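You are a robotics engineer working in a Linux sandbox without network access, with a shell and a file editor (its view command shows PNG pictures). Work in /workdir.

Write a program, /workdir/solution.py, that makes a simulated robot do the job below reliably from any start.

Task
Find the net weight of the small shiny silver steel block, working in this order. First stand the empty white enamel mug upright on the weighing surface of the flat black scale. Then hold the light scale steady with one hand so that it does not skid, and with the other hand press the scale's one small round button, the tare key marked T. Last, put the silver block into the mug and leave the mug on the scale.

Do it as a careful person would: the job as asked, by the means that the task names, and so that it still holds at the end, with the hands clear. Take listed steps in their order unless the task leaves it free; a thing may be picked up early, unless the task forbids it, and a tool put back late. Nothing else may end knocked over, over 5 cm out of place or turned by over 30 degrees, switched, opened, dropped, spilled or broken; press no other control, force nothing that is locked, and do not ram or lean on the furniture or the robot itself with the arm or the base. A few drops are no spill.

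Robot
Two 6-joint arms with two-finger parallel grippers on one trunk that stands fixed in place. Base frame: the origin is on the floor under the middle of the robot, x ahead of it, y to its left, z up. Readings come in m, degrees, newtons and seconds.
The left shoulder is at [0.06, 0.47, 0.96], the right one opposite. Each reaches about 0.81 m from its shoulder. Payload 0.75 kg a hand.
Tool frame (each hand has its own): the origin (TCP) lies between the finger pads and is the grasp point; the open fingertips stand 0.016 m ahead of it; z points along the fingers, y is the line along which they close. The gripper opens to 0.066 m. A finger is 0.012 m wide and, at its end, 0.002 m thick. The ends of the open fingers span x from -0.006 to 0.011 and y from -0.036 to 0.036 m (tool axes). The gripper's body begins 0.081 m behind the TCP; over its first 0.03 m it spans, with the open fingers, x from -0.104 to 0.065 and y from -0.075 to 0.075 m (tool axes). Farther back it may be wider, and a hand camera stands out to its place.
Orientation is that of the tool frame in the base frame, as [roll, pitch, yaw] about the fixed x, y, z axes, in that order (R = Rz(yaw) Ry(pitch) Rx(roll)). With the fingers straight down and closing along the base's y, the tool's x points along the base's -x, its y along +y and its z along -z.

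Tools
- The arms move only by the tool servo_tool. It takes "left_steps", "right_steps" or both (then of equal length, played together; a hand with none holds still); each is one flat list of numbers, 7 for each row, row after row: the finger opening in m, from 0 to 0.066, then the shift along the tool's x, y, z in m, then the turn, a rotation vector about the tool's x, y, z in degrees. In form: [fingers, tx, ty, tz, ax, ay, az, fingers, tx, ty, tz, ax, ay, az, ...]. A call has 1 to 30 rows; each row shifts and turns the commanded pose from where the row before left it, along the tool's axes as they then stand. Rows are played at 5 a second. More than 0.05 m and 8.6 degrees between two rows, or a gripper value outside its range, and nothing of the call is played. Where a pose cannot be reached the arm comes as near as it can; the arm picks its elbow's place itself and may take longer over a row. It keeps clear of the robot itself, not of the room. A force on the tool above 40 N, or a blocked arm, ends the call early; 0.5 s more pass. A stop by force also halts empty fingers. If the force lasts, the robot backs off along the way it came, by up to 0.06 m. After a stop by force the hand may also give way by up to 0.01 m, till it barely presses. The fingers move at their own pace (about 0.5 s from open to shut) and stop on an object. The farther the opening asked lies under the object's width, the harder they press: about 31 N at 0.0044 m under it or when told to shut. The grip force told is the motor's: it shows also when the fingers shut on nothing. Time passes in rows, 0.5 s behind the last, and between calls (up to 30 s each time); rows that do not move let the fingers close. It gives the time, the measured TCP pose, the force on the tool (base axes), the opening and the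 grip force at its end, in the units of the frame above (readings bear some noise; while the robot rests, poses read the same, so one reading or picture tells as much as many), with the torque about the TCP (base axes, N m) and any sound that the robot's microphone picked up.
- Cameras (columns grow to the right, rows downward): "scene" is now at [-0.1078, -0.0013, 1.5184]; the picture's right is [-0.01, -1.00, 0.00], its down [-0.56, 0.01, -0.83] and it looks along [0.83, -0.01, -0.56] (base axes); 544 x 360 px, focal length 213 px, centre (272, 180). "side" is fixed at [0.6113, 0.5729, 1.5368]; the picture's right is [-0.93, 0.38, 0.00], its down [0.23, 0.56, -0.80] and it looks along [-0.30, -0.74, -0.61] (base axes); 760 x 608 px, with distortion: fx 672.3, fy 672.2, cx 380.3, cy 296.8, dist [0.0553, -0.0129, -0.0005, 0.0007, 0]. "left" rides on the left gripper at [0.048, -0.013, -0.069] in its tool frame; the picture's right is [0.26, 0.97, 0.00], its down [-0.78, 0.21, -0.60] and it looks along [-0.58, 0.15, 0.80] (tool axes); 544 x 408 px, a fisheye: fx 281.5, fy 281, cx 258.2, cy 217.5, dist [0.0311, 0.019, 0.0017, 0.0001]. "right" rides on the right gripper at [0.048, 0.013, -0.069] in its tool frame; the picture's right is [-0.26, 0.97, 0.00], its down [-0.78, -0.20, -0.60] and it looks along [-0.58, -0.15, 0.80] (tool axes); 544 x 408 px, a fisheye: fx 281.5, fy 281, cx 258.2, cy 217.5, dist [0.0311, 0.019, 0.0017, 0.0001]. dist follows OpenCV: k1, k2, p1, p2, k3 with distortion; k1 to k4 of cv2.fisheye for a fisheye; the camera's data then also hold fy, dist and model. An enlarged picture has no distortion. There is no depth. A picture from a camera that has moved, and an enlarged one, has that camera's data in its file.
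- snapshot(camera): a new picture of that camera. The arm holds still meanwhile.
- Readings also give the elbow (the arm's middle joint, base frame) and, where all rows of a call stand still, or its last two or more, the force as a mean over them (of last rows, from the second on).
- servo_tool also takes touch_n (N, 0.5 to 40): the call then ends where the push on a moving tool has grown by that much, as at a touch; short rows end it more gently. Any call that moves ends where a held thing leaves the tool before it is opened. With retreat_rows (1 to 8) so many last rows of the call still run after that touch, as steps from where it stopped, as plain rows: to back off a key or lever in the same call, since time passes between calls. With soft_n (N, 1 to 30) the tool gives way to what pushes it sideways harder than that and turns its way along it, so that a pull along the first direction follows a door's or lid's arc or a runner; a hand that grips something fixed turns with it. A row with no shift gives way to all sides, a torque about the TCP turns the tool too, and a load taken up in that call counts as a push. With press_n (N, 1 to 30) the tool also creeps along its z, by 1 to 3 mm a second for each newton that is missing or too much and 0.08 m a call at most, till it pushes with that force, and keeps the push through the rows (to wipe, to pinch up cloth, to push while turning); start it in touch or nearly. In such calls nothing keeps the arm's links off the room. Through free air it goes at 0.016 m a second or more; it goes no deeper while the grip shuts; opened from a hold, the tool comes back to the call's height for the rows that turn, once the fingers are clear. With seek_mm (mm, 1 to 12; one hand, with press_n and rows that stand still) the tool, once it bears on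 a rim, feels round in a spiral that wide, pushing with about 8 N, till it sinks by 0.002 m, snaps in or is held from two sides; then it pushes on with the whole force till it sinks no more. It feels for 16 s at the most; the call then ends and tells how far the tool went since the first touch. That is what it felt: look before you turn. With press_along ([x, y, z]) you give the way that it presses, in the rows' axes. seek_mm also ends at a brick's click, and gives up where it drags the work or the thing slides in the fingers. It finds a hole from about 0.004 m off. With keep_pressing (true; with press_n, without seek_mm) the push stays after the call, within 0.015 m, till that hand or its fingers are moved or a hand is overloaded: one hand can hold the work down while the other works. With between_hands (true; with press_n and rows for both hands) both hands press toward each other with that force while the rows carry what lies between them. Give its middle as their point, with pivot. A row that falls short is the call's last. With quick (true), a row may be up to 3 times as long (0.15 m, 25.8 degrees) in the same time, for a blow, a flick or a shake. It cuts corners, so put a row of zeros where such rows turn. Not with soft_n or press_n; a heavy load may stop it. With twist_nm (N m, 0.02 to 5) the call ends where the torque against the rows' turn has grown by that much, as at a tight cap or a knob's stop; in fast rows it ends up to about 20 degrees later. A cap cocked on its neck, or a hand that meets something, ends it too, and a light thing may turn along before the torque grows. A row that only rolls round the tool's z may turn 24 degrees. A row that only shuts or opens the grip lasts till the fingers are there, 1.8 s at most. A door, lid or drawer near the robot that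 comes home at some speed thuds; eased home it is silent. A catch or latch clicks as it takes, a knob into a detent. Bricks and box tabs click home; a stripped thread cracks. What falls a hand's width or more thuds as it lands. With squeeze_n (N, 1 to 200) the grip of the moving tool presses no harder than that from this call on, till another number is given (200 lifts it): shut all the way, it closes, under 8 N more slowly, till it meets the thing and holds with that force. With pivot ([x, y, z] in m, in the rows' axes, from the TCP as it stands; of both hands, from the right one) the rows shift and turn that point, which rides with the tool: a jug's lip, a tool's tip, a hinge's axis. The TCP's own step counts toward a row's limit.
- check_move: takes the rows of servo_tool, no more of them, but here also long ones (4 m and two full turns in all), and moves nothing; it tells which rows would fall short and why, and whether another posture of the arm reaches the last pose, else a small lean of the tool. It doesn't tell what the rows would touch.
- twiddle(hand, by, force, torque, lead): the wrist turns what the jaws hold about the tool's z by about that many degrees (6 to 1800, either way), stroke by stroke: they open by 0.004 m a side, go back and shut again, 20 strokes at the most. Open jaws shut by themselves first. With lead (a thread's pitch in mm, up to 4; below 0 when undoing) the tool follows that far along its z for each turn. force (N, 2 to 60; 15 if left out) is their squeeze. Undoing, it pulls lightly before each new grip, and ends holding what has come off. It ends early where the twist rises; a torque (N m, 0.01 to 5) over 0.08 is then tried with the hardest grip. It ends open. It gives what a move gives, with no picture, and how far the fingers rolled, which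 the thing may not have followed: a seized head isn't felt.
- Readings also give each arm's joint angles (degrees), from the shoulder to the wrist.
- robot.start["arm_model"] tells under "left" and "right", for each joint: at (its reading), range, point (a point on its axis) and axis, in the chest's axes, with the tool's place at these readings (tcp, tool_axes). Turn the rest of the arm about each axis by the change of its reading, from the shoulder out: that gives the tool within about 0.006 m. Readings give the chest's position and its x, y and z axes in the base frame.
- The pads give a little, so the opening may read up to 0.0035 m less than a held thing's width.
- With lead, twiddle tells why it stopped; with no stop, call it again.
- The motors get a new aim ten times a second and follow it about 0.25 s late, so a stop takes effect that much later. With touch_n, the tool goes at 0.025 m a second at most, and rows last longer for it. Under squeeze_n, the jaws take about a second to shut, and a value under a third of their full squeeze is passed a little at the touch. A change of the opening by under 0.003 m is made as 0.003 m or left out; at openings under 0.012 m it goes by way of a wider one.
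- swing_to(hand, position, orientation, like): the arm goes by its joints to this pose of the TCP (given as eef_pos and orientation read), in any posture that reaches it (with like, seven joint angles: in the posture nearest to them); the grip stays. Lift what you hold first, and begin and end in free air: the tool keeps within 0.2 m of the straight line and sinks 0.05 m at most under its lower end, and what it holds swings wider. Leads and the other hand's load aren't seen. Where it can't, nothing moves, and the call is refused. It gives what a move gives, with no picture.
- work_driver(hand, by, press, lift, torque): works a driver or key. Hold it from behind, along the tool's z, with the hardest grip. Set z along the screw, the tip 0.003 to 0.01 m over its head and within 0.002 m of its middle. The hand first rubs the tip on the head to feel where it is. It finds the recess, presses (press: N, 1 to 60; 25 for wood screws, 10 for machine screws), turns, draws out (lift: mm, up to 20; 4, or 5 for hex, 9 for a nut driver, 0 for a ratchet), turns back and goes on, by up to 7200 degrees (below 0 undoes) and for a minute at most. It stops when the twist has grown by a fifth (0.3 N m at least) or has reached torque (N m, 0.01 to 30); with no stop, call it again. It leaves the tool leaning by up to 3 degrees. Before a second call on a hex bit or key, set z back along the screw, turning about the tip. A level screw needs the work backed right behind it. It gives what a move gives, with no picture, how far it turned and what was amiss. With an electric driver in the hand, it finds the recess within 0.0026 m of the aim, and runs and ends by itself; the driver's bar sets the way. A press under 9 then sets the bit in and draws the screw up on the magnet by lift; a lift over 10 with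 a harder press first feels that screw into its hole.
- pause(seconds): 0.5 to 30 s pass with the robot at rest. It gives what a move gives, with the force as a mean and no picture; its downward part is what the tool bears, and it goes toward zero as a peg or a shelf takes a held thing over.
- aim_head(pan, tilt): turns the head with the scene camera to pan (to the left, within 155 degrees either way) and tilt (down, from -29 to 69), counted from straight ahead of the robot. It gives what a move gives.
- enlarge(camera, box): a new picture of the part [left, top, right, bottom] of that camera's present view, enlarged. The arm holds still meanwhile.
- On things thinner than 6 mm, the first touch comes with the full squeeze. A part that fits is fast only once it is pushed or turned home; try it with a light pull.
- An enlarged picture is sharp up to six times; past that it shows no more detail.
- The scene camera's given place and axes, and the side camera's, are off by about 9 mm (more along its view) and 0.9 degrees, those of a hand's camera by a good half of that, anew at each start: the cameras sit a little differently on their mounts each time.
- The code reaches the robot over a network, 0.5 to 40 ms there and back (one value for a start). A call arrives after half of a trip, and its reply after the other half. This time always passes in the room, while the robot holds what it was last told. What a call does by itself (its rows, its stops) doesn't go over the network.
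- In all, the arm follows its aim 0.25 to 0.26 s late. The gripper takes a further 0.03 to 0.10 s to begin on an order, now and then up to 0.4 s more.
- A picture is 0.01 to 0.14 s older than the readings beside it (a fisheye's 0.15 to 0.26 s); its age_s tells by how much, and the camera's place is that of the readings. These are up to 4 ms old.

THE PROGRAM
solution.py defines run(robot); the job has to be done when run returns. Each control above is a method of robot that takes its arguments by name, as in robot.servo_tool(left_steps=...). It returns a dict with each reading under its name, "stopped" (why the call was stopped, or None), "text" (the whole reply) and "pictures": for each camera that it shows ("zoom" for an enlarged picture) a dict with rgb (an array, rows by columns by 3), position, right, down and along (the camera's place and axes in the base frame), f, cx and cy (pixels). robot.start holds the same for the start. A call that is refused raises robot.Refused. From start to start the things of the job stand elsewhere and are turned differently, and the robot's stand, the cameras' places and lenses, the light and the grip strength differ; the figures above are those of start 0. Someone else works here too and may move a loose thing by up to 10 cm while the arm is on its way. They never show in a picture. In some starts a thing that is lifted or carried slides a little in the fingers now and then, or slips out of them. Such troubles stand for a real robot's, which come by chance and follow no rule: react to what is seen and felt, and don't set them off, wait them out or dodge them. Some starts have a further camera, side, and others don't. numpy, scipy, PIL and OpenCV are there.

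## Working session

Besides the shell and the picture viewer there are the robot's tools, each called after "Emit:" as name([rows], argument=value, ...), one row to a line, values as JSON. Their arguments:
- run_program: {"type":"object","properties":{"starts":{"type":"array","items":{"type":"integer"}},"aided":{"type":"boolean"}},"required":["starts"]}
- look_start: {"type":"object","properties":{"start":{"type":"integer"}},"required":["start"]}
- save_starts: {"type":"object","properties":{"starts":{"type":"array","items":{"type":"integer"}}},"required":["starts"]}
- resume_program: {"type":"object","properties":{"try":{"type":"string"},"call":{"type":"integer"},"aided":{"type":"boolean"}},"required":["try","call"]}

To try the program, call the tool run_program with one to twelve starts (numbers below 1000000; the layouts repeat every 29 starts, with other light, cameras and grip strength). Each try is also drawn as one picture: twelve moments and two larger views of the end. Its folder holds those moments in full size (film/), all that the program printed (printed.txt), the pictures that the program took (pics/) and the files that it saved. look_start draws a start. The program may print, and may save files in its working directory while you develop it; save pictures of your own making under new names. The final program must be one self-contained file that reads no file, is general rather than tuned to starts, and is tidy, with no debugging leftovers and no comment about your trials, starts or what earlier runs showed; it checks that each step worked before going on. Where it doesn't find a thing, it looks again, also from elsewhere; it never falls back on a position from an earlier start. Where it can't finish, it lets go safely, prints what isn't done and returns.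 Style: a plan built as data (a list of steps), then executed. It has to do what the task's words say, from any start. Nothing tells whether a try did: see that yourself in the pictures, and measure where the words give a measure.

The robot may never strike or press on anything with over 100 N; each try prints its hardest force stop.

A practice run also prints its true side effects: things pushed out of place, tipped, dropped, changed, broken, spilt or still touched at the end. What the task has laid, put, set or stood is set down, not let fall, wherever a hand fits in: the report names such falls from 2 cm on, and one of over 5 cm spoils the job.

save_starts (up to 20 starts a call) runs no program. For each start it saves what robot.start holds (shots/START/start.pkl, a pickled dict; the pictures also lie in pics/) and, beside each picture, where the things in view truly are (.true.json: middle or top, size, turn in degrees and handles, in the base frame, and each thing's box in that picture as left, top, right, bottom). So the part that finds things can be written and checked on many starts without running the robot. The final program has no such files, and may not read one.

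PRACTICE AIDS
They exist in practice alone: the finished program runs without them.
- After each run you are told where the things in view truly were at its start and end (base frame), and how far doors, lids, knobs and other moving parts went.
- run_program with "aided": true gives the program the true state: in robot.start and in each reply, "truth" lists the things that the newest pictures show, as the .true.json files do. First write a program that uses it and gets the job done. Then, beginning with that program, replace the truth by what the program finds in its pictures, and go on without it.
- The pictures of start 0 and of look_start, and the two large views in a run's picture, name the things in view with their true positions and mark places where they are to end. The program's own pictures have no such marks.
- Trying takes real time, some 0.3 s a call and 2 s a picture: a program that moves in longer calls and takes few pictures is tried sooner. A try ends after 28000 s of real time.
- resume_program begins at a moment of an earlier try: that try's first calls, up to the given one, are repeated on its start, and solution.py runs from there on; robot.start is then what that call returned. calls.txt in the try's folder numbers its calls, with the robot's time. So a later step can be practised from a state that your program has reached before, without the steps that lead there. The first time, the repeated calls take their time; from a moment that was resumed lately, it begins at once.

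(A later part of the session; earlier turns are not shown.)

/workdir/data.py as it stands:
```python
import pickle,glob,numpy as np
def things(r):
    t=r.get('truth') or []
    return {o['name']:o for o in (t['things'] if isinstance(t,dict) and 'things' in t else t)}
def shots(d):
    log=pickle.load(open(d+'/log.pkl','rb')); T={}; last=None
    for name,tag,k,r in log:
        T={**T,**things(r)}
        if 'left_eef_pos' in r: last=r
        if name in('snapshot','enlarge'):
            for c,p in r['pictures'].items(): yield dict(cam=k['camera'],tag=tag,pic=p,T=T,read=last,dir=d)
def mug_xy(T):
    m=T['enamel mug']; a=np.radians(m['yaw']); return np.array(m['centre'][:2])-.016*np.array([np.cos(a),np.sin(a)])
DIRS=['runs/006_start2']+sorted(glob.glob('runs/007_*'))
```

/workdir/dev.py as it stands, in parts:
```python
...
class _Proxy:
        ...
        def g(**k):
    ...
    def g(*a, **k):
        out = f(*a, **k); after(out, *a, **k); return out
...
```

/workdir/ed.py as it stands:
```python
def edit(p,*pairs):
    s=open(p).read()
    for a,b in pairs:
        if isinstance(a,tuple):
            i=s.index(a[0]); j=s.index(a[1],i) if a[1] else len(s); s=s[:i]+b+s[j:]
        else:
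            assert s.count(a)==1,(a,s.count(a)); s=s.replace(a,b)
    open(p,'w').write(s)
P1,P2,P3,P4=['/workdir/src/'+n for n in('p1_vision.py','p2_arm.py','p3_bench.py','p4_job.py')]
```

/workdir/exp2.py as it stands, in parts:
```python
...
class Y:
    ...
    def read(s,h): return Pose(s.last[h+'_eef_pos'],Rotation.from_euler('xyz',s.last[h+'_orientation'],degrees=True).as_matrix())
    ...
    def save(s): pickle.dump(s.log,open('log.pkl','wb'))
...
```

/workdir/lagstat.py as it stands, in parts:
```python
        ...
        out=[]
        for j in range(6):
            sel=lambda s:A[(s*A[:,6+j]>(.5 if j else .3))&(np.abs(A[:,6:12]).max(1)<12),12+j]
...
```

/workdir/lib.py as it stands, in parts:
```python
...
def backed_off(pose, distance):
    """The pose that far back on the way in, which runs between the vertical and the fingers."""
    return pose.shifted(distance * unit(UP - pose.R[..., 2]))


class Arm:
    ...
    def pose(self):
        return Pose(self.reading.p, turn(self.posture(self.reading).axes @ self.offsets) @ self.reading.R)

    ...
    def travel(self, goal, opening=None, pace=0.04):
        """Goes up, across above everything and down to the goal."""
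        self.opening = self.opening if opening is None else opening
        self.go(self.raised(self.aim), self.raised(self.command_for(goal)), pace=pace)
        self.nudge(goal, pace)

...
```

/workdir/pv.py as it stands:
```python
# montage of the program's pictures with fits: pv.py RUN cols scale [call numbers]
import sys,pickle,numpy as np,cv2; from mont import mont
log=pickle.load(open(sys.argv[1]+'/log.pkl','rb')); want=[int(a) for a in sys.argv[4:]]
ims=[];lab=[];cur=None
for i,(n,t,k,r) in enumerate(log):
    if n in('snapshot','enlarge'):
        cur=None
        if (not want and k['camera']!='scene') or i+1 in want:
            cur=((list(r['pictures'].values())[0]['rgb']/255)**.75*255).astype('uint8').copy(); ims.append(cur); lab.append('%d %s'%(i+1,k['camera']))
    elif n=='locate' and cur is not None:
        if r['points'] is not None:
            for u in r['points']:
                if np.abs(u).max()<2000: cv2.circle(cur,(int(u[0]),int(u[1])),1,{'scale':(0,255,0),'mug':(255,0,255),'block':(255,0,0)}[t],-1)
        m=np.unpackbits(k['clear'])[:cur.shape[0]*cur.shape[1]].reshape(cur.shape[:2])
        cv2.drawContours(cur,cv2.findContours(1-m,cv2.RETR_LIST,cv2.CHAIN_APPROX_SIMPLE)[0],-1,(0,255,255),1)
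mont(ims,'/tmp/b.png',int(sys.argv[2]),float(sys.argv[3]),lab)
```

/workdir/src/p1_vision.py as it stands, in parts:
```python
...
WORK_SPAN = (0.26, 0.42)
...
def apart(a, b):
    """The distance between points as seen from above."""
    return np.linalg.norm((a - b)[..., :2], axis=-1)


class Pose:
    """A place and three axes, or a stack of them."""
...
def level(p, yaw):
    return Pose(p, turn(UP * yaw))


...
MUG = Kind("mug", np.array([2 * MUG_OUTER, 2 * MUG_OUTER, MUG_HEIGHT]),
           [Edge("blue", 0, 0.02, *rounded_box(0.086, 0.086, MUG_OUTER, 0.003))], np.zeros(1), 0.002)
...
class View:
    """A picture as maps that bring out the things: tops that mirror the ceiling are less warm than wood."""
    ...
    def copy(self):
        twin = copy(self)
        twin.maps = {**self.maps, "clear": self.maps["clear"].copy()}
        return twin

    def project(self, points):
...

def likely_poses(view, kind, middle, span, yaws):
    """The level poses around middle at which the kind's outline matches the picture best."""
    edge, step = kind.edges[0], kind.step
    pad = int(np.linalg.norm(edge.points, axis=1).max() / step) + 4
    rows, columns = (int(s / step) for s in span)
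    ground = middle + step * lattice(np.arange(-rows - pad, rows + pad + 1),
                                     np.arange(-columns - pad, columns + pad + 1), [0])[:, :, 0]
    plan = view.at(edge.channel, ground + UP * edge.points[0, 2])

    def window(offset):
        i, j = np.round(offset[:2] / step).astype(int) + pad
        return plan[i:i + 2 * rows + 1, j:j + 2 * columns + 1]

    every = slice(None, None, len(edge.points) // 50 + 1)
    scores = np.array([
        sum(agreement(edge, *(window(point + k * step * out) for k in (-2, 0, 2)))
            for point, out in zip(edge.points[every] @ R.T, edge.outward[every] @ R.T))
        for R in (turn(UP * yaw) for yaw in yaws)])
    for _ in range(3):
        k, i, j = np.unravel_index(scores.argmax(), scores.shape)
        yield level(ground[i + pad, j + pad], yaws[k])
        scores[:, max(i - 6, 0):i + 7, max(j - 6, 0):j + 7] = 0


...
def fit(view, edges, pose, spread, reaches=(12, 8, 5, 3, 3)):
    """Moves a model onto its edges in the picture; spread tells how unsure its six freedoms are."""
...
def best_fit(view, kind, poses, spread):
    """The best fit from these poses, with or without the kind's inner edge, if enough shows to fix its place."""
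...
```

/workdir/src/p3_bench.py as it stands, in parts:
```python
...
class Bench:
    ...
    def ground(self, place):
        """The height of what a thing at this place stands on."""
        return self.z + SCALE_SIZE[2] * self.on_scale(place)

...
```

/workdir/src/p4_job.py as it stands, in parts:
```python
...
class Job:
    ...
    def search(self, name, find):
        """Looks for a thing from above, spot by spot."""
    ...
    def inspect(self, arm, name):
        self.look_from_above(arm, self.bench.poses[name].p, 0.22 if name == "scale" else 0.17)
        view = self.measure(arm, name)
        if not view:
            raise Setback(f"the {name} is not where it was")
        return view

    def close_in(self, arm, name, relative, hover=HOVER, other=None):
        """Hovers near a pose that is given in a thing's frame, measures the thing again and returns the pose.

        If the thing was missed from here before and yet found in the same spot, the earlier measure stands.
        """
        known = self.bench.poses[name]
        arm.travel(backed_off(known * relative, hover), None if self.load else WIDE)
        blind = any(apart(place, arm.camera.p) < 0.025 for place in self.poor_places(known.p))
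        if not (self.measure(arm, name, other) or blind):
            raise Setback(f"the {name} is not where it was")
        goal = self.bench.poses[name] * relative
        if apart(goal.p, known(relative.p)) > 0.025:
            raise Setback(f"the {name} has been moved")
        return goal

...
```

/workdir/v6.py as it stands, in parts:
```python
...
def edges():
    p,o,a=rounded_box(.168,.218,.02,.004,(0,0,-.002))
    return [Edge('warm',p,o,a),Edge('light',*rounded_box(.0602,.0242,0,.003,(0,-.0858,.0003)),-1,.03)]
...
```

View /tmp/b.png

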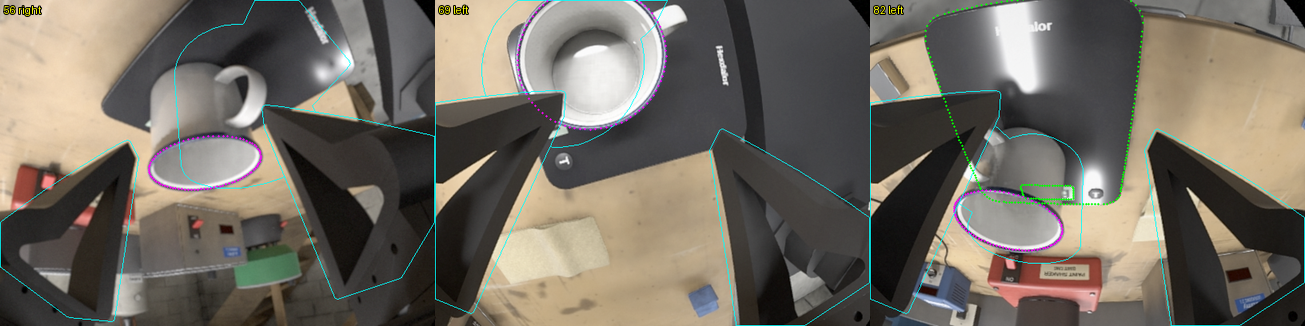

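```bash
cd /workdir && python3 - <<'E'
s=open('pv.py').read()
s=s.replace("ims=[];lab=[];cur=None","want=[max(i+1 for i,e in enumerate(log[:w]) if e[0] in('snapshot','enlarge')) for w in want]\nims=[];lab=[];cur=None")
open('pv.py','w').write(s)
E
python3 pv.py runs/024_start141 3 1 124 140 198; cp /tmp/b.png /tmp/c.png; python3 pv.py runs/024_start142 3 1 60 66 75; python3 -c "
from PIL import Image
a,b=Image.open('/tmp/c.png'),Image.open('/tmp/b.png'); c=Image.new('RGB',(a.width,a.height+b.height)); c.paste(a,(0,0)); c.paste(b,(0,a.height)); c.save('/tmp/b.png')"
```

```text
(no output)
```

View /tmp/b.png

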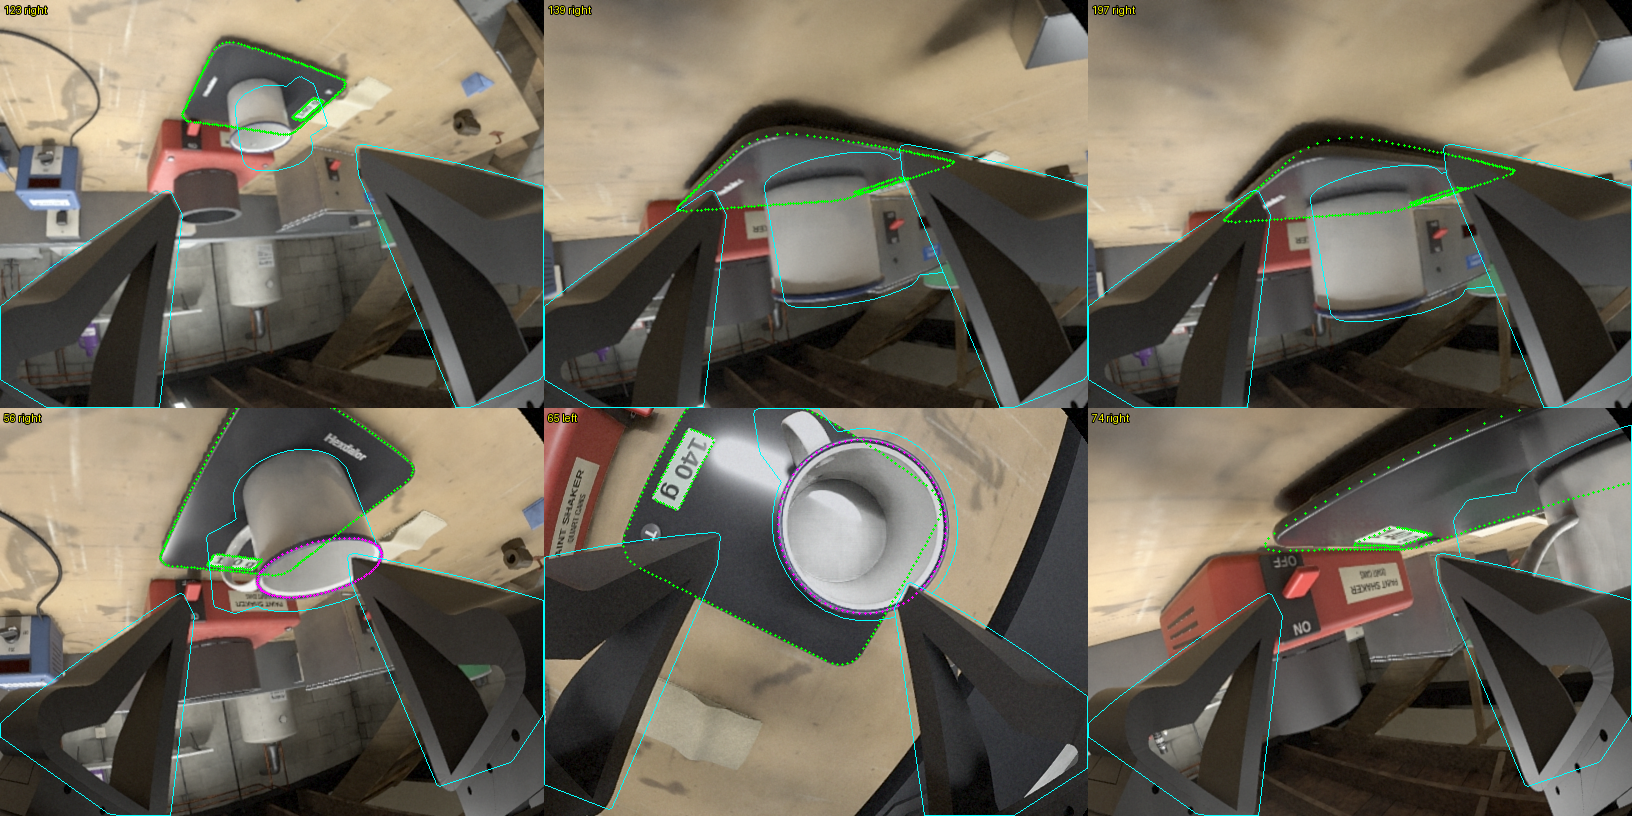

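```bash
cd /workdir && cat > hv.py <<'E'
import glob,re,sys,pickle,numpy as np
rows=[]
for run in sorted(sum((glob.glob('runs/%s_*'%a) for a in sys.argv[1:]),[])):
    log=pickle.load(open(run+'/log.pkl','rb')); L=open(run+'/notes.txt').read().split('\n'); last={}; tare=False
    for i,l in enumerate(L):
        if 'plan Tare' in l: tare=True
        if 'SURVEY' in l: tare=False
        if 'travel' in l: tr=re.search(r'\[t(\d+)',l).group(1); loc=None; lean=False
        if 'locate scale' in l: loc=l.split('locate scale')[1]; ci=int(l.split()[0])
        if ' lean ' in l: lean=True
        m=re.search(r'MEASURE (.) scale (\w+) scale \[([^\]]*)\] (\S+)',l)
        if m:
            e=np.array(m.group(3).split(),float); s=m.group(1)
            cam=np.array(log[ci-1][2]['camera'][0]); P=np.array(log[ci-1][2]['poses'][0][0])
            if tare: rows.append(((cam-P)[2]*1e3,np.degrees(np.arcsin((cam-P)[2]/np.linalg.norm(cam-P))),run[5:],s,tr,loc,'L' if lean else ' ',e,e-last.get(s,e),m.group(4)))
            else: last[s]=e
for r in sorted(rows,key=lambda r:r[0]): print('h%3.0f e%2.0f'%r[:2],*r[2:7],r[7].round().astype(int),'d',r[8].round().astype(int),r[9])
E
python3 hv.py 022 023 024
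```

```text
h 33 e 8 022_start57 r 59  0.88 125/180 sd 1.0 L [ 3 -8 -1] d [ 3 -8  3] -0.5
h 35 e12 023_start70 r 59  0.76 100/180 sd 1.3 L [-9  0 -2] d [ -6 -10  -4] 1.0
h 35 e13 023_start72 r 59  0.95 125/180 sd 1.2 L [-4 -1 -2] d [-5 -2  0] 0.7
h 36 e13 024_start142 r 59  0.73 91/180 sd 1.2   [-12 -21   3] d [-12 -25   6] -1.8
h 38 e 9 022_start64 r 56  0.87 83/180 sd 2.8 L [-25 -14   8] d [-29 -14   9] 2.4
h 41 e10 022_start64 r 56  0.79 94/180 sd 1.7 L [-17  14   4] d [-22  16   2] 3.6
h 42 e10 022_start64 r 55  0.81 97/180 sd 1.3 L [-17  12   4] d [-22  13   5] 3.1
h 45 e11 024_start141 r 48  0.69 29/180 sd 5.1   [  0  -1 -10] d [13 -4  1] -3.8
h 45 e13 022_start39 r 61  0.99 90/180 sd 1.4 L [-1 -1  6] d [-4 -3  5] -0.1
h 47 e16 023_start79 r 55  0.92 128/180 sd 0.7 L [ 5 -6 -4] d [2 2 0] -0.8
h 47 e12 024_start141 r 48  0.98 42/180 sd 6.2   [ 25   4 -15] d [38  3 -4] -2.0
h 49 e17 024_start142 r 59  0.99 118/180 sd 0.9 L [-3  0  0] d [-2 -2  0] 0.9
h 50 e13 022_start64 r 55  0.92 107/180 sd 0.9 L [-16  10   5] d [-20  10   7] 1.8
h 51 e13 024_start141 r 48  1.00 68/180 sd 5.5   [ 25   1 -15] d [37  1 -5] -4.8
h 51 e12 023_start77 r 48  1.00 33/180 sd 5.7   [-7 -6  4] d [-4 -8  2] 0.4
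h 52 e15 024_start140 r 52  0.99 127/180 sd 0.7 L [-1  0  2] d [ 0 -3 -1] 0.5
h 53 e13 024_start141 r 47  None   [ -8  -1 -10] d [0 0 0] -0.9
h 53 e13 023_start77 r 48  1.00 48/180 sd 5.2   [-2 -1  0] d [ 3 -5 -2] 0.3
h 55 e13 023_start77 r 47  1.00 70/180 sd 5.3   [-7 -4  4] d [-4 -7  2] 0.7
h 56 e15 024_start131 r 56  0.93 168/180 sd 0.4 L [ 6 -4  5] d [ 2 -4  4] 0.2
h 57 e14 024_start135 r 48  0.99 99/180 sd 0.8   [-2 -2  1] d [ 2 -6 -2] 0.2
h 59 e21 022_start65 r 55  1.00 75/180 sd 3.4   [ 4 -4  5] d [ 6 -4  1] 0.0
h 63 e17 024_start136 r 51  0.88 170/180 sd 0.4 L [-3  4  2] d [-9  3 12] 0.3
h 66 e20 024_start139 r 46  0.99 142/180 sd 0.5 L [ 0 -1 -1] d [-4  2  0] 1.8
h 66 e16 024_start125 r 39  1.00 61/180 sd 2.3   [ 0 -4  2] d [ 0 -2  5] 0.0
h 67 e22 022_start60 r 52  0.98 50/180 sd 5.0   [-1  2 -5] d [-8  7 -2] -1.6
h 70 e18 022_start61 r 31  1.00 48/180 sd 3.0   [ 2  5 -2] d [ 4 -1 -6] -1.2
h 70 e18 023_start74 r 40  1.00 68/180 sd 3.9   [ 1  0 -8] d [-5  6 -2] 0.5
h 71 e23 023_start69 r 46  1.00 111/180 sd 0.5 L [ 2 -3  5] d [ 2 -7 -1] -2.0
h 71 e25 024_start143 r 45  1.00 117/180 sd 0.6 L [-4  4  4] d [-3  0  1] -0.8
h 74 e18 024_start138 r 51  0.97 177/180 sd 0.5 L [-5  6  2] d [-8  4  3] 1.2
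h 76 e26 024_start129 r 45  0.99 114/180 sd 0.7 L [-2 -1 -6] d [-6  2 -3] 1.0
h 77 e23 022_start58 r 40  1.00 92/180 sd 2.9 L [ 5 -7 -1] d [-2  3  5] -1.1
h 78 e21 023_start66 r 31  0.90 64/180 sd 1.7   [ 1  0 -4] d [-2  0 -4] -0.8
h 79 e21 023_start75 r 23  0.97 38/180 sd 1.4   [ 0  1 -5] d [ 0 -2 -4] -0.2
h 81 e37 024_start125 l 46  1.00 128/180 sd 0.4 L [ 0 -2 -3] d [-3 -4 -2] 0.1
h 85 e22 023_start75 r 24  0.97 37/180 sd 1.4   [ 0  1 -3] d [ 1 -2 -2] -0.2
h 86 e47 023_start72 l 41  1.00 115/180 sd 0.3 L [-1 -1  6] d [0 3 1] 0.1
h 89 e23 022_start62 r 24  1.00 45/180 sd 2.4   [-4  4 -1] d [-2  2 -1] 1.3
h 93 e32 023_start71 r 38  1.00 116/180 sd 0.6 L [ 1  0 -6] d [ 4 -1  3] 0.1
h 96 e27 022_start60 l 15  1.00 43/180 sd 1.3   [ 1  2 -2] d [-2  1  2] -1.3
h107 e65 024_start136 l 24  0.98 88/180 sd 0.5   [-1  0  3] d [0 0 0] 0.9
h107 e68 022_start64 l 30  0.88 56/180 sd 5.1   [ 0 -1 -3] d [-1 -1  2] 1.1
h110 e69 022_start64 l 30  0.90 55/180 sd 4.9   [ 0 -1 -3] d [-1 -2  2] 1.1
h112 e69 022_start64 l 30  0.84 54/180 sd 4.8   [ 0 -1 -3] d [-1 -1  2] 1.0
h112 e33 024_start140 l 19  1.00 144/180 sd 0.2 L [ 0  4 -5] d [-5 -4  0] -1.1
h113 e68 022_start57 l 20  0.99 66/180 sd 3.7   [ 0  2 -2] d [ 0 -2  1] 0.1
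h113 e65 023_start70 l 29  1.00 100/180 sd 0.4 L [ 2  2 -8] d [3 4 1] -0.3
h115 e65 024_start142 l 29  1.00 83/180 sd 0.4   [2 6 1] d [ 1  1 -2] 0.2
h117 e36 023_start74 l 9  0.95 98/180 sd 0.3   [-1 -2  2] d [-1  0  0] 0.1
h117 e36 023_start69 l 9  1.00 131/180 sd 0.2 L [-3 -5 -1] d [-1  0  1] -1.4
h117 e39 023_start66 l 17  0.99 154/180 sd 0.3 L [0 1 1] d [-1  1  1] -0.1
h119 e37 024_start131 l 9  0.98 94/180 sd 0.3   [ 0  6 -1] d [1 4 0] 1.5
h120 e38 022_start61 l 14  1.00 57/180 sd 0.4   [-2 -2  3] d [-2  1  3] -0.6
h123 e37 024_start139 l 9  1.00 85/180 sd 0.3   [ 7  5 -3] d [0 3 2] 0.8
h125 e52 022_start58 l 9  1.00 37/180 sd 1.6   [-2 -1 -2] d [-1  1  1] -1.1
h126 e51 024_start141 l 15  0.97 87/180 sd 0.5   [ 0 -2  2] d [ 0 -1  1] -0.5
h129 e63 023_start75 l 31  0.93 88/180 sd 0.4   [ 0  0 -1] d [-2  1  0] -0.6
h129 e39 024_start138 l 9  1.00 98/180 sd 0.3   [1 3 0] d [1 1 0] 0.6
h130 e63 023_start75 l 31  0.94 83/180 sd 0.4   [ 0  1 -1] d [-3  1  0] -0.7
h131 e41 023_start77 l 0  1.00 80/180 sd 0.3   [ 0 -3 -1] d [ 0 -2  2] -0.7
h132 e63 024_start143 l 35  0.90 77/180 sd 0.6   [ 0  4 -5] d [-2  0  1] -1.8
h133 e42 022_start62 l 0  1.00 61/180 sd 0.6   [6 6 3] d [ 4  2 10] 1.7
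h133 e43 023_start77 l 0  0.77 127/180 sd 0.2 L [ 0 -2  0] d [ 2 -1  3] -0.2
h135 e42 023_start77 l 0  0.95 101/180 sd 0.2 L [ 1 -2  0] d [ 2 -2  2] -0.5
h135 e54 023_start71 l 24  0.87 117/180 sd 0.3 L [ 0 -2  0] d [-2 11  0] -0.5
h135 e43 022_start39 l 0  1.00 93/180 sd 0.4 L [ 1  0 -1] d [2 0 1] 0.3
h136 e68 022_start65 l 14  1.00 64/180 sd 2.4   [0 0 0] d [0 1 0] 0.4
h138 e73 023_start79 l 31  0.91 98/180 sd 0.4   [1 1 0] d [0 2 1] -0.7
h139 e43 024_start135 l 0  0.94 85/180 sd 0.3   [ 2 -2  1] d [ 1 -1  4] -0.1
h141 e63 024_start129 l 17  0.90 120/180 sd 0.3 L [ 0 -2  1] d [0 1 2] 0.1
```

```bash
cd /workdir && python3 - <<'E'
from ed import *
edit(P4,('''        known = self.bench.poses[name]
        arm.travel(backed_off''','''        known = self.bench.poses[name]
        if name == "scale":  # a grazing sight of it misleads
            hover += max(0.115 - backed_off(relative, hover)(arm.mount.pose.p)[2], 0)
        arm.travel(backed_off'''))
E
./nv runs/024_start131 | sed -n '/weigh 0/,$p'; ./nv runs/024_start136 | sed -n 1,14p; ./nv runs/024_start143 | tail -8; python3 pv.py runs/024_start136 3 .8 27 59; cp /tmp/b.png /tmp/c.png;  python3 pv.py runs/024_start143 4 .8 220 226 232 237;python3 -c "
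from PIL import Image
a,b=Image.open('/tmp/c.png'),Image.open('/tmp/b.png'); c=Image.new('RGB',(b.width,a.height+b.height)); c.paste(a,(0,0)); c.paste(b,(0,a.height)); c.save('/tmp/b.png')"
```

```text
148 164.9 READ weigh 0 scale [516. 184. 918.]
152 164.9 SURVEY scale [20.6 -6.8 0. ] -0.9 mug [20.5 -5.6 -0.2] -9.0 block [15.6 -5. 1.2] -0.8 end 8.5
158 173.6 MEASURE l scale ok scale [-0.9 2.1 -0.3] 0.0 mug [0.2 4.5 0.2] -9.0 block [-5.9 3.9 0.9] -0.8
165 178.2 MEASURE l block ok scale [1.7 3.3 2.5] 0.1 mug [2.9 5.7 2.9] -9.0 block [ 1.2 4.1 -0.7] -0.0
165 178.2 plan Move inf
165 178.2 SETBACK the block can't be brought to its place
172 185.2 SURVEY scale [20.7 -6.7 0. ] -0.9 mug [20.6 -5.7 -0.1] -9.0 block [15.6 -5. 1.1] -0.8 end 11.4
178 193.4 MEASURE l scale ok scale [-1.2 1.9 -0.5] -0.2 mug [-0. 4.2 -0.1] -9.0 block [-6.3 3.7 0.7] -0.8
185 198.1 MEASURE l block ok scale [2.2 3.2 2.4] -0.2 mug [3.3 5.5 2.7] -9.0 block [ 1. 4.3 -0.2] -0.2
185 198.1 plan Move 8.1 goal t15 grip t24
192 206.4 MEASURE l block ok scale [2.2 3.2 2.4] -0.2 mug [3.3 5.5 2.7] -9.0 block [ 2.6 5. -1.6] 0.2
193 207.8 grip l ((0.057999999999999996),) w 0.058 0.1 
198 213.2 grip l (0,) w 0.0293 33.2 
204 218.1 MEASURE l mug ok scale [2.2 3.2 2.4] -0.2 mug [ 0.6 5. -1.6] -9.0 block [ -54.4 -170. -149.6] -9.8
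213 227.5 grip l (0.0353,) w 0.0353 0.0 
221 234.3 SURVEY scale [20.7 -6.7 0. ] -0.9 mug [20.3 -6.5 -0.2] -8.0 block [ -21.5 -530.6 -21.5] 27.1 end 14.3
222 234.3 READ weigh 140 scale [516. 184. 918.]
 9 4.0 SURVEY scale [24.8 5.7 0. ] 1.1 mug [27.7 3.6 -0.3] 2.0 block [25. 3.1 1.1] -1.6 end 0.1
 15 11.5 MEASURE l scale ok scale [-1.2 0. 2.4] 0.9 mug [ 1.6 -2.1 2.2] 2.0 block [-1.1 -2.6 3.5] -1.6
 21 16.2 MEASURE l mug ok scale [-1.2 0. 2.4] 0.9 mug [-1.8 1.4 3.9] 2.0 block [-1.1 -2.6 3.5] -1.6
 21 16.2 plan Move 0.6 goal t21 grip t21
 27 23.1 MEASURE l mug FAILED scale [-2.8 4.1 -0.1] 1.4 mug [-40.3 47.5 1.3] 2.0 block [-2.7 1.4 0.9] -1.6
 27 23.1 SETBACK the mug is not where it was
 47 42.1 SURVEY scale [25. 5.8 0. ] 1.1 mug [215.1 159.7 -0.2] -86.0 block [25.9 3.5 1.1] -3.8 end 0.9
 53 49.5 MEASURE l scale ok scale [-0.7 0.4 2.4] 0.9 mug [189.4 154.3 2.2] -86.0 block [ 0.2 -2. 3.5] -3.8
 59 57.0 MEASURE l mug FAILED scale [-0.7 0.4 2.4] 0.9 mug [189.4 154.3 2.2] -86.0 block [ 0.2 -2. 3.5] -3.8
 59 57.0 SETBACK the mug is not where it was
 65 59.0 SURVEY scale [24.8 5.7 0. ] 1.1 mug [28.5 4.1 -0.2] 2.0 block [25.9 3.4 1.1] -4.0 end 1.6
 71 66.2 MEASURE l scale ok scale [-0.6 0.1 2.4] 1.0 mug [ 3.1 -1.5 2.2] 2.0 block [ 0.5 -2.2 3.5] -4.0
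 77 74.4 MEASURE l mug ok scale [-0.6 0.1 2.4] 1.0 mug [-0.9 1.7 3.7] 2.0 block [ 0.5 -2.2 3.5] -4.0
 77 74.4 plan Move 1.4 goal t30 grip t30
193 224.1 grip l (0,) w 0.0293 33.0 
199 229.8 MEASURE l mug ok scale [ 3.6 5.1 -4.8] -0.6 mug [ 2.1 6.4 -6.1] -1.7 block [-132.5 -55.7 -140.2] -58.6
205 236.6 grip l (0.0353,) w 0.0352 0.0 
218 243.9 SURVEY scale [4.8 0.9 0. ] -0.0 mug [ 6.2 0.3 -0.2] -1.7 end 10.4
225 251.1 MEASURE l scale ok scale [ 7.3 10.3 -3.2] 1.1 mug [ 6. 9.8 -3.9] -1.7
231 257.3 MEASURE l scale ok scale [-0.7 2.8 -0.3] -1.9 mug [-2. 2.4 -1. ] -1.7
237 262.5 MEASURE l scale ok scale [22.6 -5.3 -5.8] -0.3 mug [21.3 -5.8 -6.4] -1.7
237 262.5 READ weigh None scale [489. 84. 918.]
```

View /tmp/b.png

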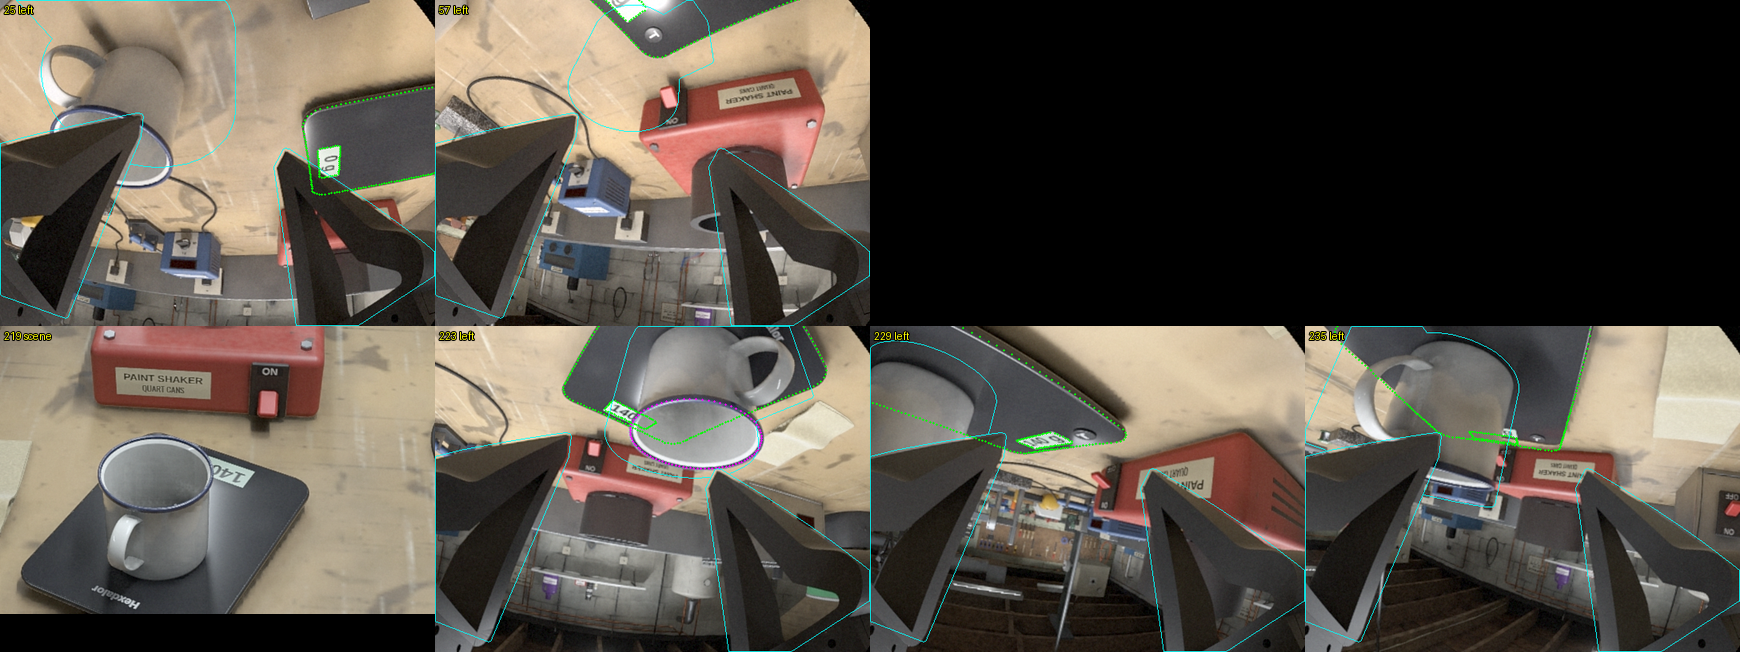

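```bash
cd /workdir && ./nv runs/024_start136 28 47 | grep -v nudge; python3 pv.py runs/024_start136 3 1 31 37 43 62
```

```text
 32 29.3 locate scale 1.00 180/180 sd 1.3
 33 29.3 locate mug None
 34 29.3 locate mug None
 36 34.5 travel l[t20 r-115 s0.534] [ 411.8 145.3 1066. ] sag [ 0.7 2.4 -3.5] rot [0.5 0.5 0.1]
 39 35.5 locate mug None
 40 35.5 locate mug None
 42 41.1 travel l[t20 r-12 s0.562] [ 536.3 190.1 1054.9] sag [ 2.7 -1.3 -25.3] rot [ 0.2 0.4 -0.4]
 45 42.1 locate mug None
 46 42.1 locate mug 0.65 26/88 sd 2.5
 47 42.1 locate block 1.00 44/44 sd 1.8
 47 42.1 SURVEY scale [25. 5.8 0. ] 1.1 mug [215.1 159.7 -0.2] -86.0 block [25.9 3.5 1.1] -3.8 end 0.9
```

View /tmp/b.png

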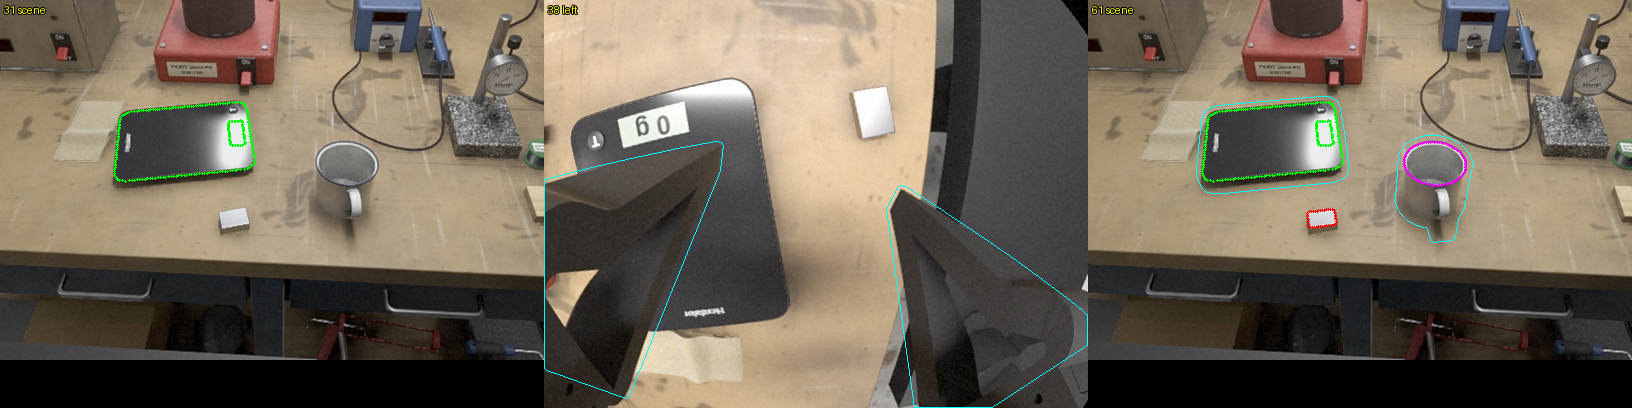

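```bash
cd /workdir && grep -h -B0 'locate mug' runs/02[1234]_*/notes.txt | wc -l; cat > ms.py <<'E'
# all logged mug fits with a known true pose: collect (picture, camera, true-ish pose)
import glob,pickle,numpy as np,lib,sys; from lib import *
cases=[]
for run in sorted(glob.glob('runs/02[1234]_*')):
    log=pickle.load(open(run+'/log.pkl','rb')); pic=None
    for i,(n,t,k,r) in enumerate(log):
        if n in('enlarge','snapshot'): pic=list(r['pictures'].values())[0]; cam=k['camera']
        if n=='locate' and t=='mug':
            cases.append((run[5:],i+1,cam,pic,k,r['points'] is not None))
pickle.dump(cases,open('/tmp/mugcases.pkl','wb')); print(len(cases))
E
python3 ms.py
cat > ms2.py <<'E'
import pickle,numpy as np,lib,sys; from lib import *
from multiprocessing import Pool
cases=[c for c in pickle.load(open('/tmp/mugcases.pkl','rb')) if c[2]=='scene' and len(c[4]['poses'])==3]
def f(c):
    run,i,cam,pic,k,ok=c; v=View(pic,Pose(*k['camera'])); out=[]; base=v.maps['blue'].copy(); L=np.log(v.maps['light'])
    for w,con in ((0,.02),(0,.012),(.1,.025),(.2,.03)):
        v.maps['blue']=base-w*L; e=[MUG.edges[0]._replace(contrast=con)]
        P=list(likely_poses(v,MUG._replace(edges=e),np.array([.48,.05,k['poses'][0][0][2]]),WORK_SPAN,MUG.yaws))
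        fs=[fit(v,e,p,k['spread'],(4,4,3,3,3)) for p in P]; fs.sort(key=lambda f:-f.share*f.count)
        far=[g.share for g in fs if apart(g.pose.p,fs[0].pose.p)>.03]
        out+=[fs[0].share,max(far,default=0)]
    return run,i,out
sel=[c for j,c in enumerate(cases) if j%3==0 or '136' in c[0]]
with Pool(2) as p: R=p.map(f,sel)
A=np.array([r[2] for r in R]); np.set_printoptions(precision=2,linewidth=150)
print(len(A)); print(np.percentile(A,[0,2,10,50,90,98,100],axis=0))
for r in sorted(R,key=lambda r:r[2][0])[:14]: print(r[0],r[1],np.array(r[2]))
E
python3 ms2.py
```

```text
1752
908
102
[[0.45 0.   0.51 0.35 0.   0.   0.33 0.  ]
 [0.62 0.   0.89 0.38 0.3  0.   0.5  0.  ]
 [0.91 0.   0.97 0.45 0.82 0.   0.81 0.  ]
 [0.99 0.42 1.   0.6  0.98 0.   0.97 0.33]
 [1.   0.62 1.   0.9  1.   0.65 1.   0.72]
 [1.   1.   1.   1.   1.   1.   1.   1.  ]
 [1.   1.   1.   1.   1.   1.   1.   1.  ]]
023_start73 7 [0.45 0.   1.   0.44 0.17 0.   0.97 0.42]
024_start136 33 [0.6  0.   1.   0.6  0.33 0.   0.33 0.  ]
024_start136 63 [0.62 0.   1.   0.67 0.33 0.   0.33 0.  ]
024_start136 34 [0.68 0.   1.   0.68 1.   0.   0.95 0.  ]
023_start71 117 [0.73 0.   0.92 0.42 0.65 0.   0.59 0.35]
023_start71 239 [0.8  0.   0.93 0.42 0.58 0.   0.56 0.  ]
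023_start72 182 [0.85 0.   0.89 0.47 0.8  0.   0.81 0.  ]
024_start129 135 [0.88 0.8  1.   0.9  0.84 0.8  0.78 0.8 ]
023_start71 51 [0.91 0.   0.99 0.38 0.92 0.   0.83 0.35]
023_start75 222 [0.91 0.48 1.   0.48 0.83 0.42 0.83 0.45]
024_start138 92 [0.91 0.62 0.91 0.62 0.91 0.62 0.92 0.62]
023_start66 73 [0.92 0.42 0.97 1.   0.88 0.   0.84 0.  ]
023_start66 189 [0.92 0.42 0.93 1.   0.86 0.   0.85 0.35]
024_start125 186 [0.92 0.57 0.99 0.58 0.8  0.   0.7  0.  ]
```

```bash
cd /workdir && cat > ms3.py <<'E'
import pickle,numpy as np,lib,sys; from lib import *
from multiprocessing import Pool
cases=pickle.load(open('/tmp/mugcases.pkl','rb'))
def f(c):
    run,i,cam,pic,k,ok=c; v=View(pic,Pose(*k['camera'])); out=[]
    v.maps['clear']=np.unpackbits(k['clear'])[:v.maps['clear'].size].reshape(v.maps['clear'].shape).astype(np.float32)
    for con in (.02,.013):
        K=MUG._replace(edges=[MUG.edges[0]._replace(contrast=con)]); P=[Pose(*p) for p in k['poses']]
        g=best_fit(v,K,P,k['spread']); o=None
        if cam=='scene' and g: o=best_fit(v,K,[p for p in P if apart(p.p,g.pose.p)>.04],k['spread'])
        out+=[g and (g.share,g.count,g.pose.p),o and (o.share,o.count)]
    return run,i,cam,out
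with Pool(2) as p: R=p.map(f,cases,8)
pickle.dump(R,open('/tmp/R.pkl','wb'))
for run,i,cam,(a,ao,b,bo) in R:
    if (a is None)!=(b is None) or (a and np.linalg.norm(a[2]-b[2])>.0015): print(run,i,cam,a and '%.2f %d'%a[:2],b and '%.2f %d'%b[:2],a and b and ((a[2]-b[2])*1e3).round(1))
print('false old',sorted(r[3][1][1] for r in R if r[3][1])[-10:],'new',sorted(r[3][3][1] for r in R if r[3][3])[-30:])
print('head true counts',np.percentile([r[3][2][1] for r in R if r[2]=='scene' and r[3][2]],[0,1,5,50]))
E
python3 ms3.py
```

```text
023_start71 188 left 0.95 20 None None
023_start73 7 scene None 1.00 88 None
023_start73 25 scene 0.99 87 None None
023_start73 43 scene 0.99 87 0.60 53 [-1.3  1.3  0.2]
023_start73 61 scene 0.98 86 None None
023_start73 79 scene 0.99 87 None None
023_start73 97 scene 0.99 87 None None
023_start73 115 scene 0.99 87 None None
023_start73 133 scene 0.99 87 None None
023_start74 114 right 0.78 69 0.75 66 [-1.2 -1.3 -0. ]
023_start77 191 right None 0.67 57 None
024_start136 243 left 0.84 21 0.83 20 [-0.3 -1.2 -1.8]
false old [np.int64(25), np.int64(25), np.int64(26)] new [np.int64(20), np.int64(20), np.int64(21), np.int64(21), np.int64(22), np.int64(23), np.int64(26), np.int64(26), np.int64(30)]
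head true counts [53.   76.   82.75 88.  ]
```

```bash
cd /workdir && cat > ms4.py <<'E'
import pickle,numpy as np,lib,sys,cv2; from lib import *
np.set_printoptions(precision=3,suppress=True)
cases=pickle.load(open('/tmp/mugcases.pkl','rb')); ims=[]
for run,i,cam,pic,k,ok in cases:
    if (run,i) in(('023_start73',7),('023_start73',25),('023_start73',26),('024_start136',34),('023_start71',117)):
        v=View(pic,Pose(*k['camera'])); print(run,i,[p[0] for p in k['poses']])
        for con in(.02,.013):
            for p in k['poses'][:1]:
                g=fit(v,[MUG.edges[0]._replace(contrast=con)],Pose(*p),k['spread'],(4,4,3,3,3)); print('  ',con,g.share,g.pose.p)
        c=v.project(k['poses'][0][0]).astype(int); sl=np.s_[max(c[1]-40,0):c[1]+40,max(c[0]-50,0):c[0]+50]
        im=np.vstack([pic['rgb'][sl],np.clip(v.maps['blue'][sl]*300+180,0,255).astype('uint8')[...,None].repeat(3,2)]); im=cv2.resize(im,(300,480),interpolation=cv2.INTER_NEAREST)
        for u in v.project(Pose(*k['poses'][0])(MUG.edges[0].points))[::3]: cv2.circle(im,tuple(((u-[sl[1].start,sl[0].start])*3+[0,240]).astype(int)),1,(255,0,0),-1)
        ims.append(im)
cv2.imwrite('/tmp/b.png',np.hstack(ims)[...,::-1])
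E
python3 ms4.py
```

```text
023_start71 117 [array([0.362, 0.086, 0.998]), array([0.262, 0.416, 0.998]), array([0.326, 0.444, 0.998])]
   0.02 0.7272727272727273 [0.363 0.084 0.999]
   0.013 0.8977272727272727 [0.363 0.084 0.998]
023_start73 7 [array([0.228, 0.394, 0.998]), array([ 0.484, -0.112,  0.998]), array([0.242, 0.402, 0.998])]
   0.02 0.0 [0.228 0.394 0.998]
   0.013 0.0 [0.228 0.394 0.998]
023_start73 25 [array([ 0.484, -0.112,  0.998]), array([ 0.468, -0.366,  0.998]), array([ 0.278, -0.316,  0.998])]
   0.02 0.9886363636363636 [ 0.483 -0.11   0.997]
   0.013 0.4659090909090909 [ 0.485 -0.112  0.997]
023_start73 26 [array([ 0.504, -0.114,  0.98 ]), array([0.228, 0.396, 0.98 ]), array([ 0.368, -0.318,  0.98 ])]
   0.02 0.9772727272727273 [ 0.502 -0.113  0.98 ]
   0.013 1.0 [ 0.502 -0.113  0.98 ]
024_start136 34 [array([ 0.332, -0.318,  0.98 ]), array([ 0.316, -0.318,  0.98 ]), array([ 0.268, -0.32 ,  0.98 ])]
   0.02 0.4230769230769231 [ 0.33  -0.318  0.98 ]
   0.013 0.46153846153846156 [ 0.33  -0.318  0.98 ]
```

View /tmp/b.png

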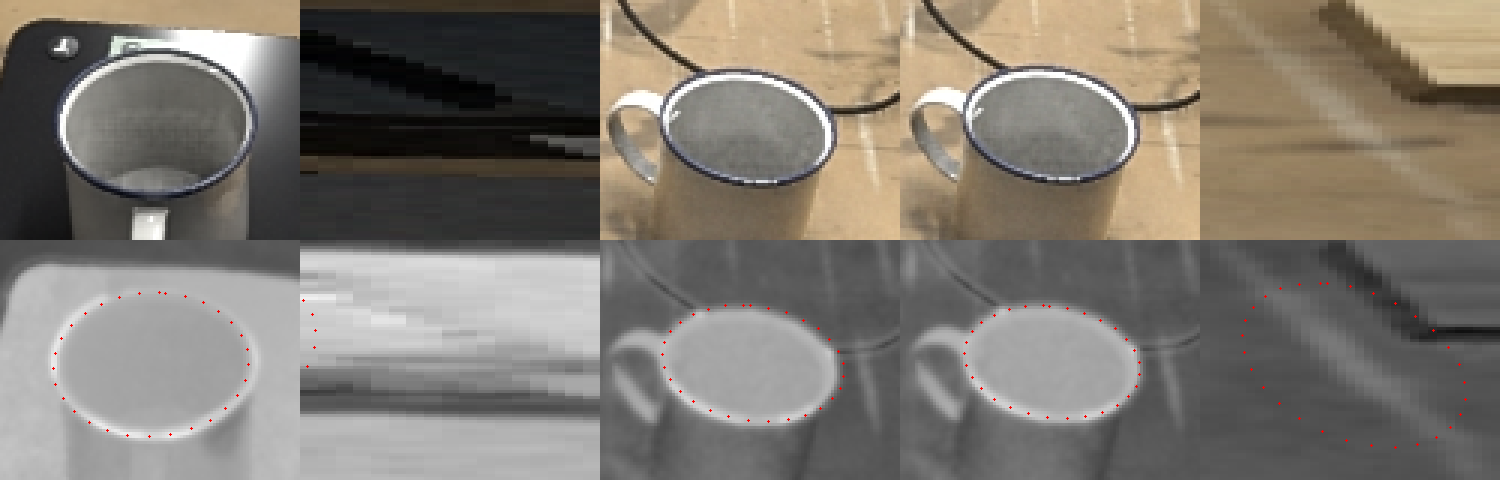

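```bash
cd /workdir && cat > ms5.py <<'E'
import pickle,numpy as np,lib,sys; from lib import *
from multiprocessing import Pool
from data import *
cases=[]
import glob
for run in sorted(glob.glob('runs/02[1234]_*')):
    log=pickle.load(open(run+'/log.pkl','rb')); T={}; seen=set()
    for i,(n,t,k,r) in enumerate(log):
        if n!='locate': T.update(things(r))
        if n in('enlarge','snapshot'): pic=list(r['pictures'].values())[0]; cam=k['camera']; new=True
        if n=='locate' and t=='mug' and cam=='scene' and new:
            new=False; p=np.array([*mug_xy(T),T['enamel mug']['centre'][2]+.04]); key=tuple((p*100).round())
            if key not in seen: seen.add(key); cases.append((run[5:],i+1,pic,k,p))
def mk(w):
    def ag(edge,inner,on,outer):
        c=on-(1-w)*np.maximum(inner,outer)-w*np.minimum(inner,outer)
        return np.nan_to_num(np.clip(c/(4*edge.contrast),0,1),nan=.25)
    return ag
import inspect
src=inspect.getsource(lib.likely_poses).replace('yield level(ground[i + pad, j + pad], yaws[k])','yield level(ground[i + pad, j + pad], yaws[k]),scores.max()/44').replace('range(3)','range(6)').replace('def likely_poses','def lp')
exec(src,lib.__dict__)
def f(c):
    run,i,pic,k,p=c; v=View(pic,Pose(*k['camera'])); out=[]
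    for w in(0,.1,.2,.35,.5):
        lib.agreement=mk(w); L=list(lib.lp(v,MUG,np.array([.48,.05,p[2]]),WORK_SPAN,MUG.yaws))
        out+=[max([s for P,s in L if apart(P.p,p)<.04],default=0),max([s for P,s in L if apart(P.p,p)>.06],default=0)]
    return run,i,out
with Pool(2) as p: R=p.map(f,cases)
A=np.array([r[2] for r in R]); np.set_printoptions(precision=2,linewidth=150)
print(len(A)); print(np.percentile(A,[0,2,10,50,90,100],axis=0)); print(np.percentile(A[:,::2]-A[:,1::2],[0,2,10,50],axis=0))
E
python3 ms5.py
```

```text
101
[[0.25 0.25 0.32 0.25 0.39 0.26 0.49 0.29 0.56 0.35]
 [0.28 0.25 0.34 0.25 0.39 0.27 0.5  0.3  0.61 0.38]
 [0.33 0.25 0.4  0.26 0.49 0.27 0.63 0.31 0.76 0.4 ]
 [0.43 0.27 0.51 0.28 0.62 0.29 0.76 0.35 0.87 0.46]
 [0.57 0.3  0.69 0.31 0.79 0.33 0.89 0.39 0.95 0.5 ]
 [0.74 0.32 0.85 0.33 0.92 0.35 0.98 0.42 1.   0.51]]
[[-0.03  0.03  0.1   0.13  0.09]
 [ 0.01  0.06  0.11  0.13  0.14]
 [ 0.05  0.13  0.19  0.29  0.29]
 [ 0.15  0.23  0.31  0.42  0.43]]
```

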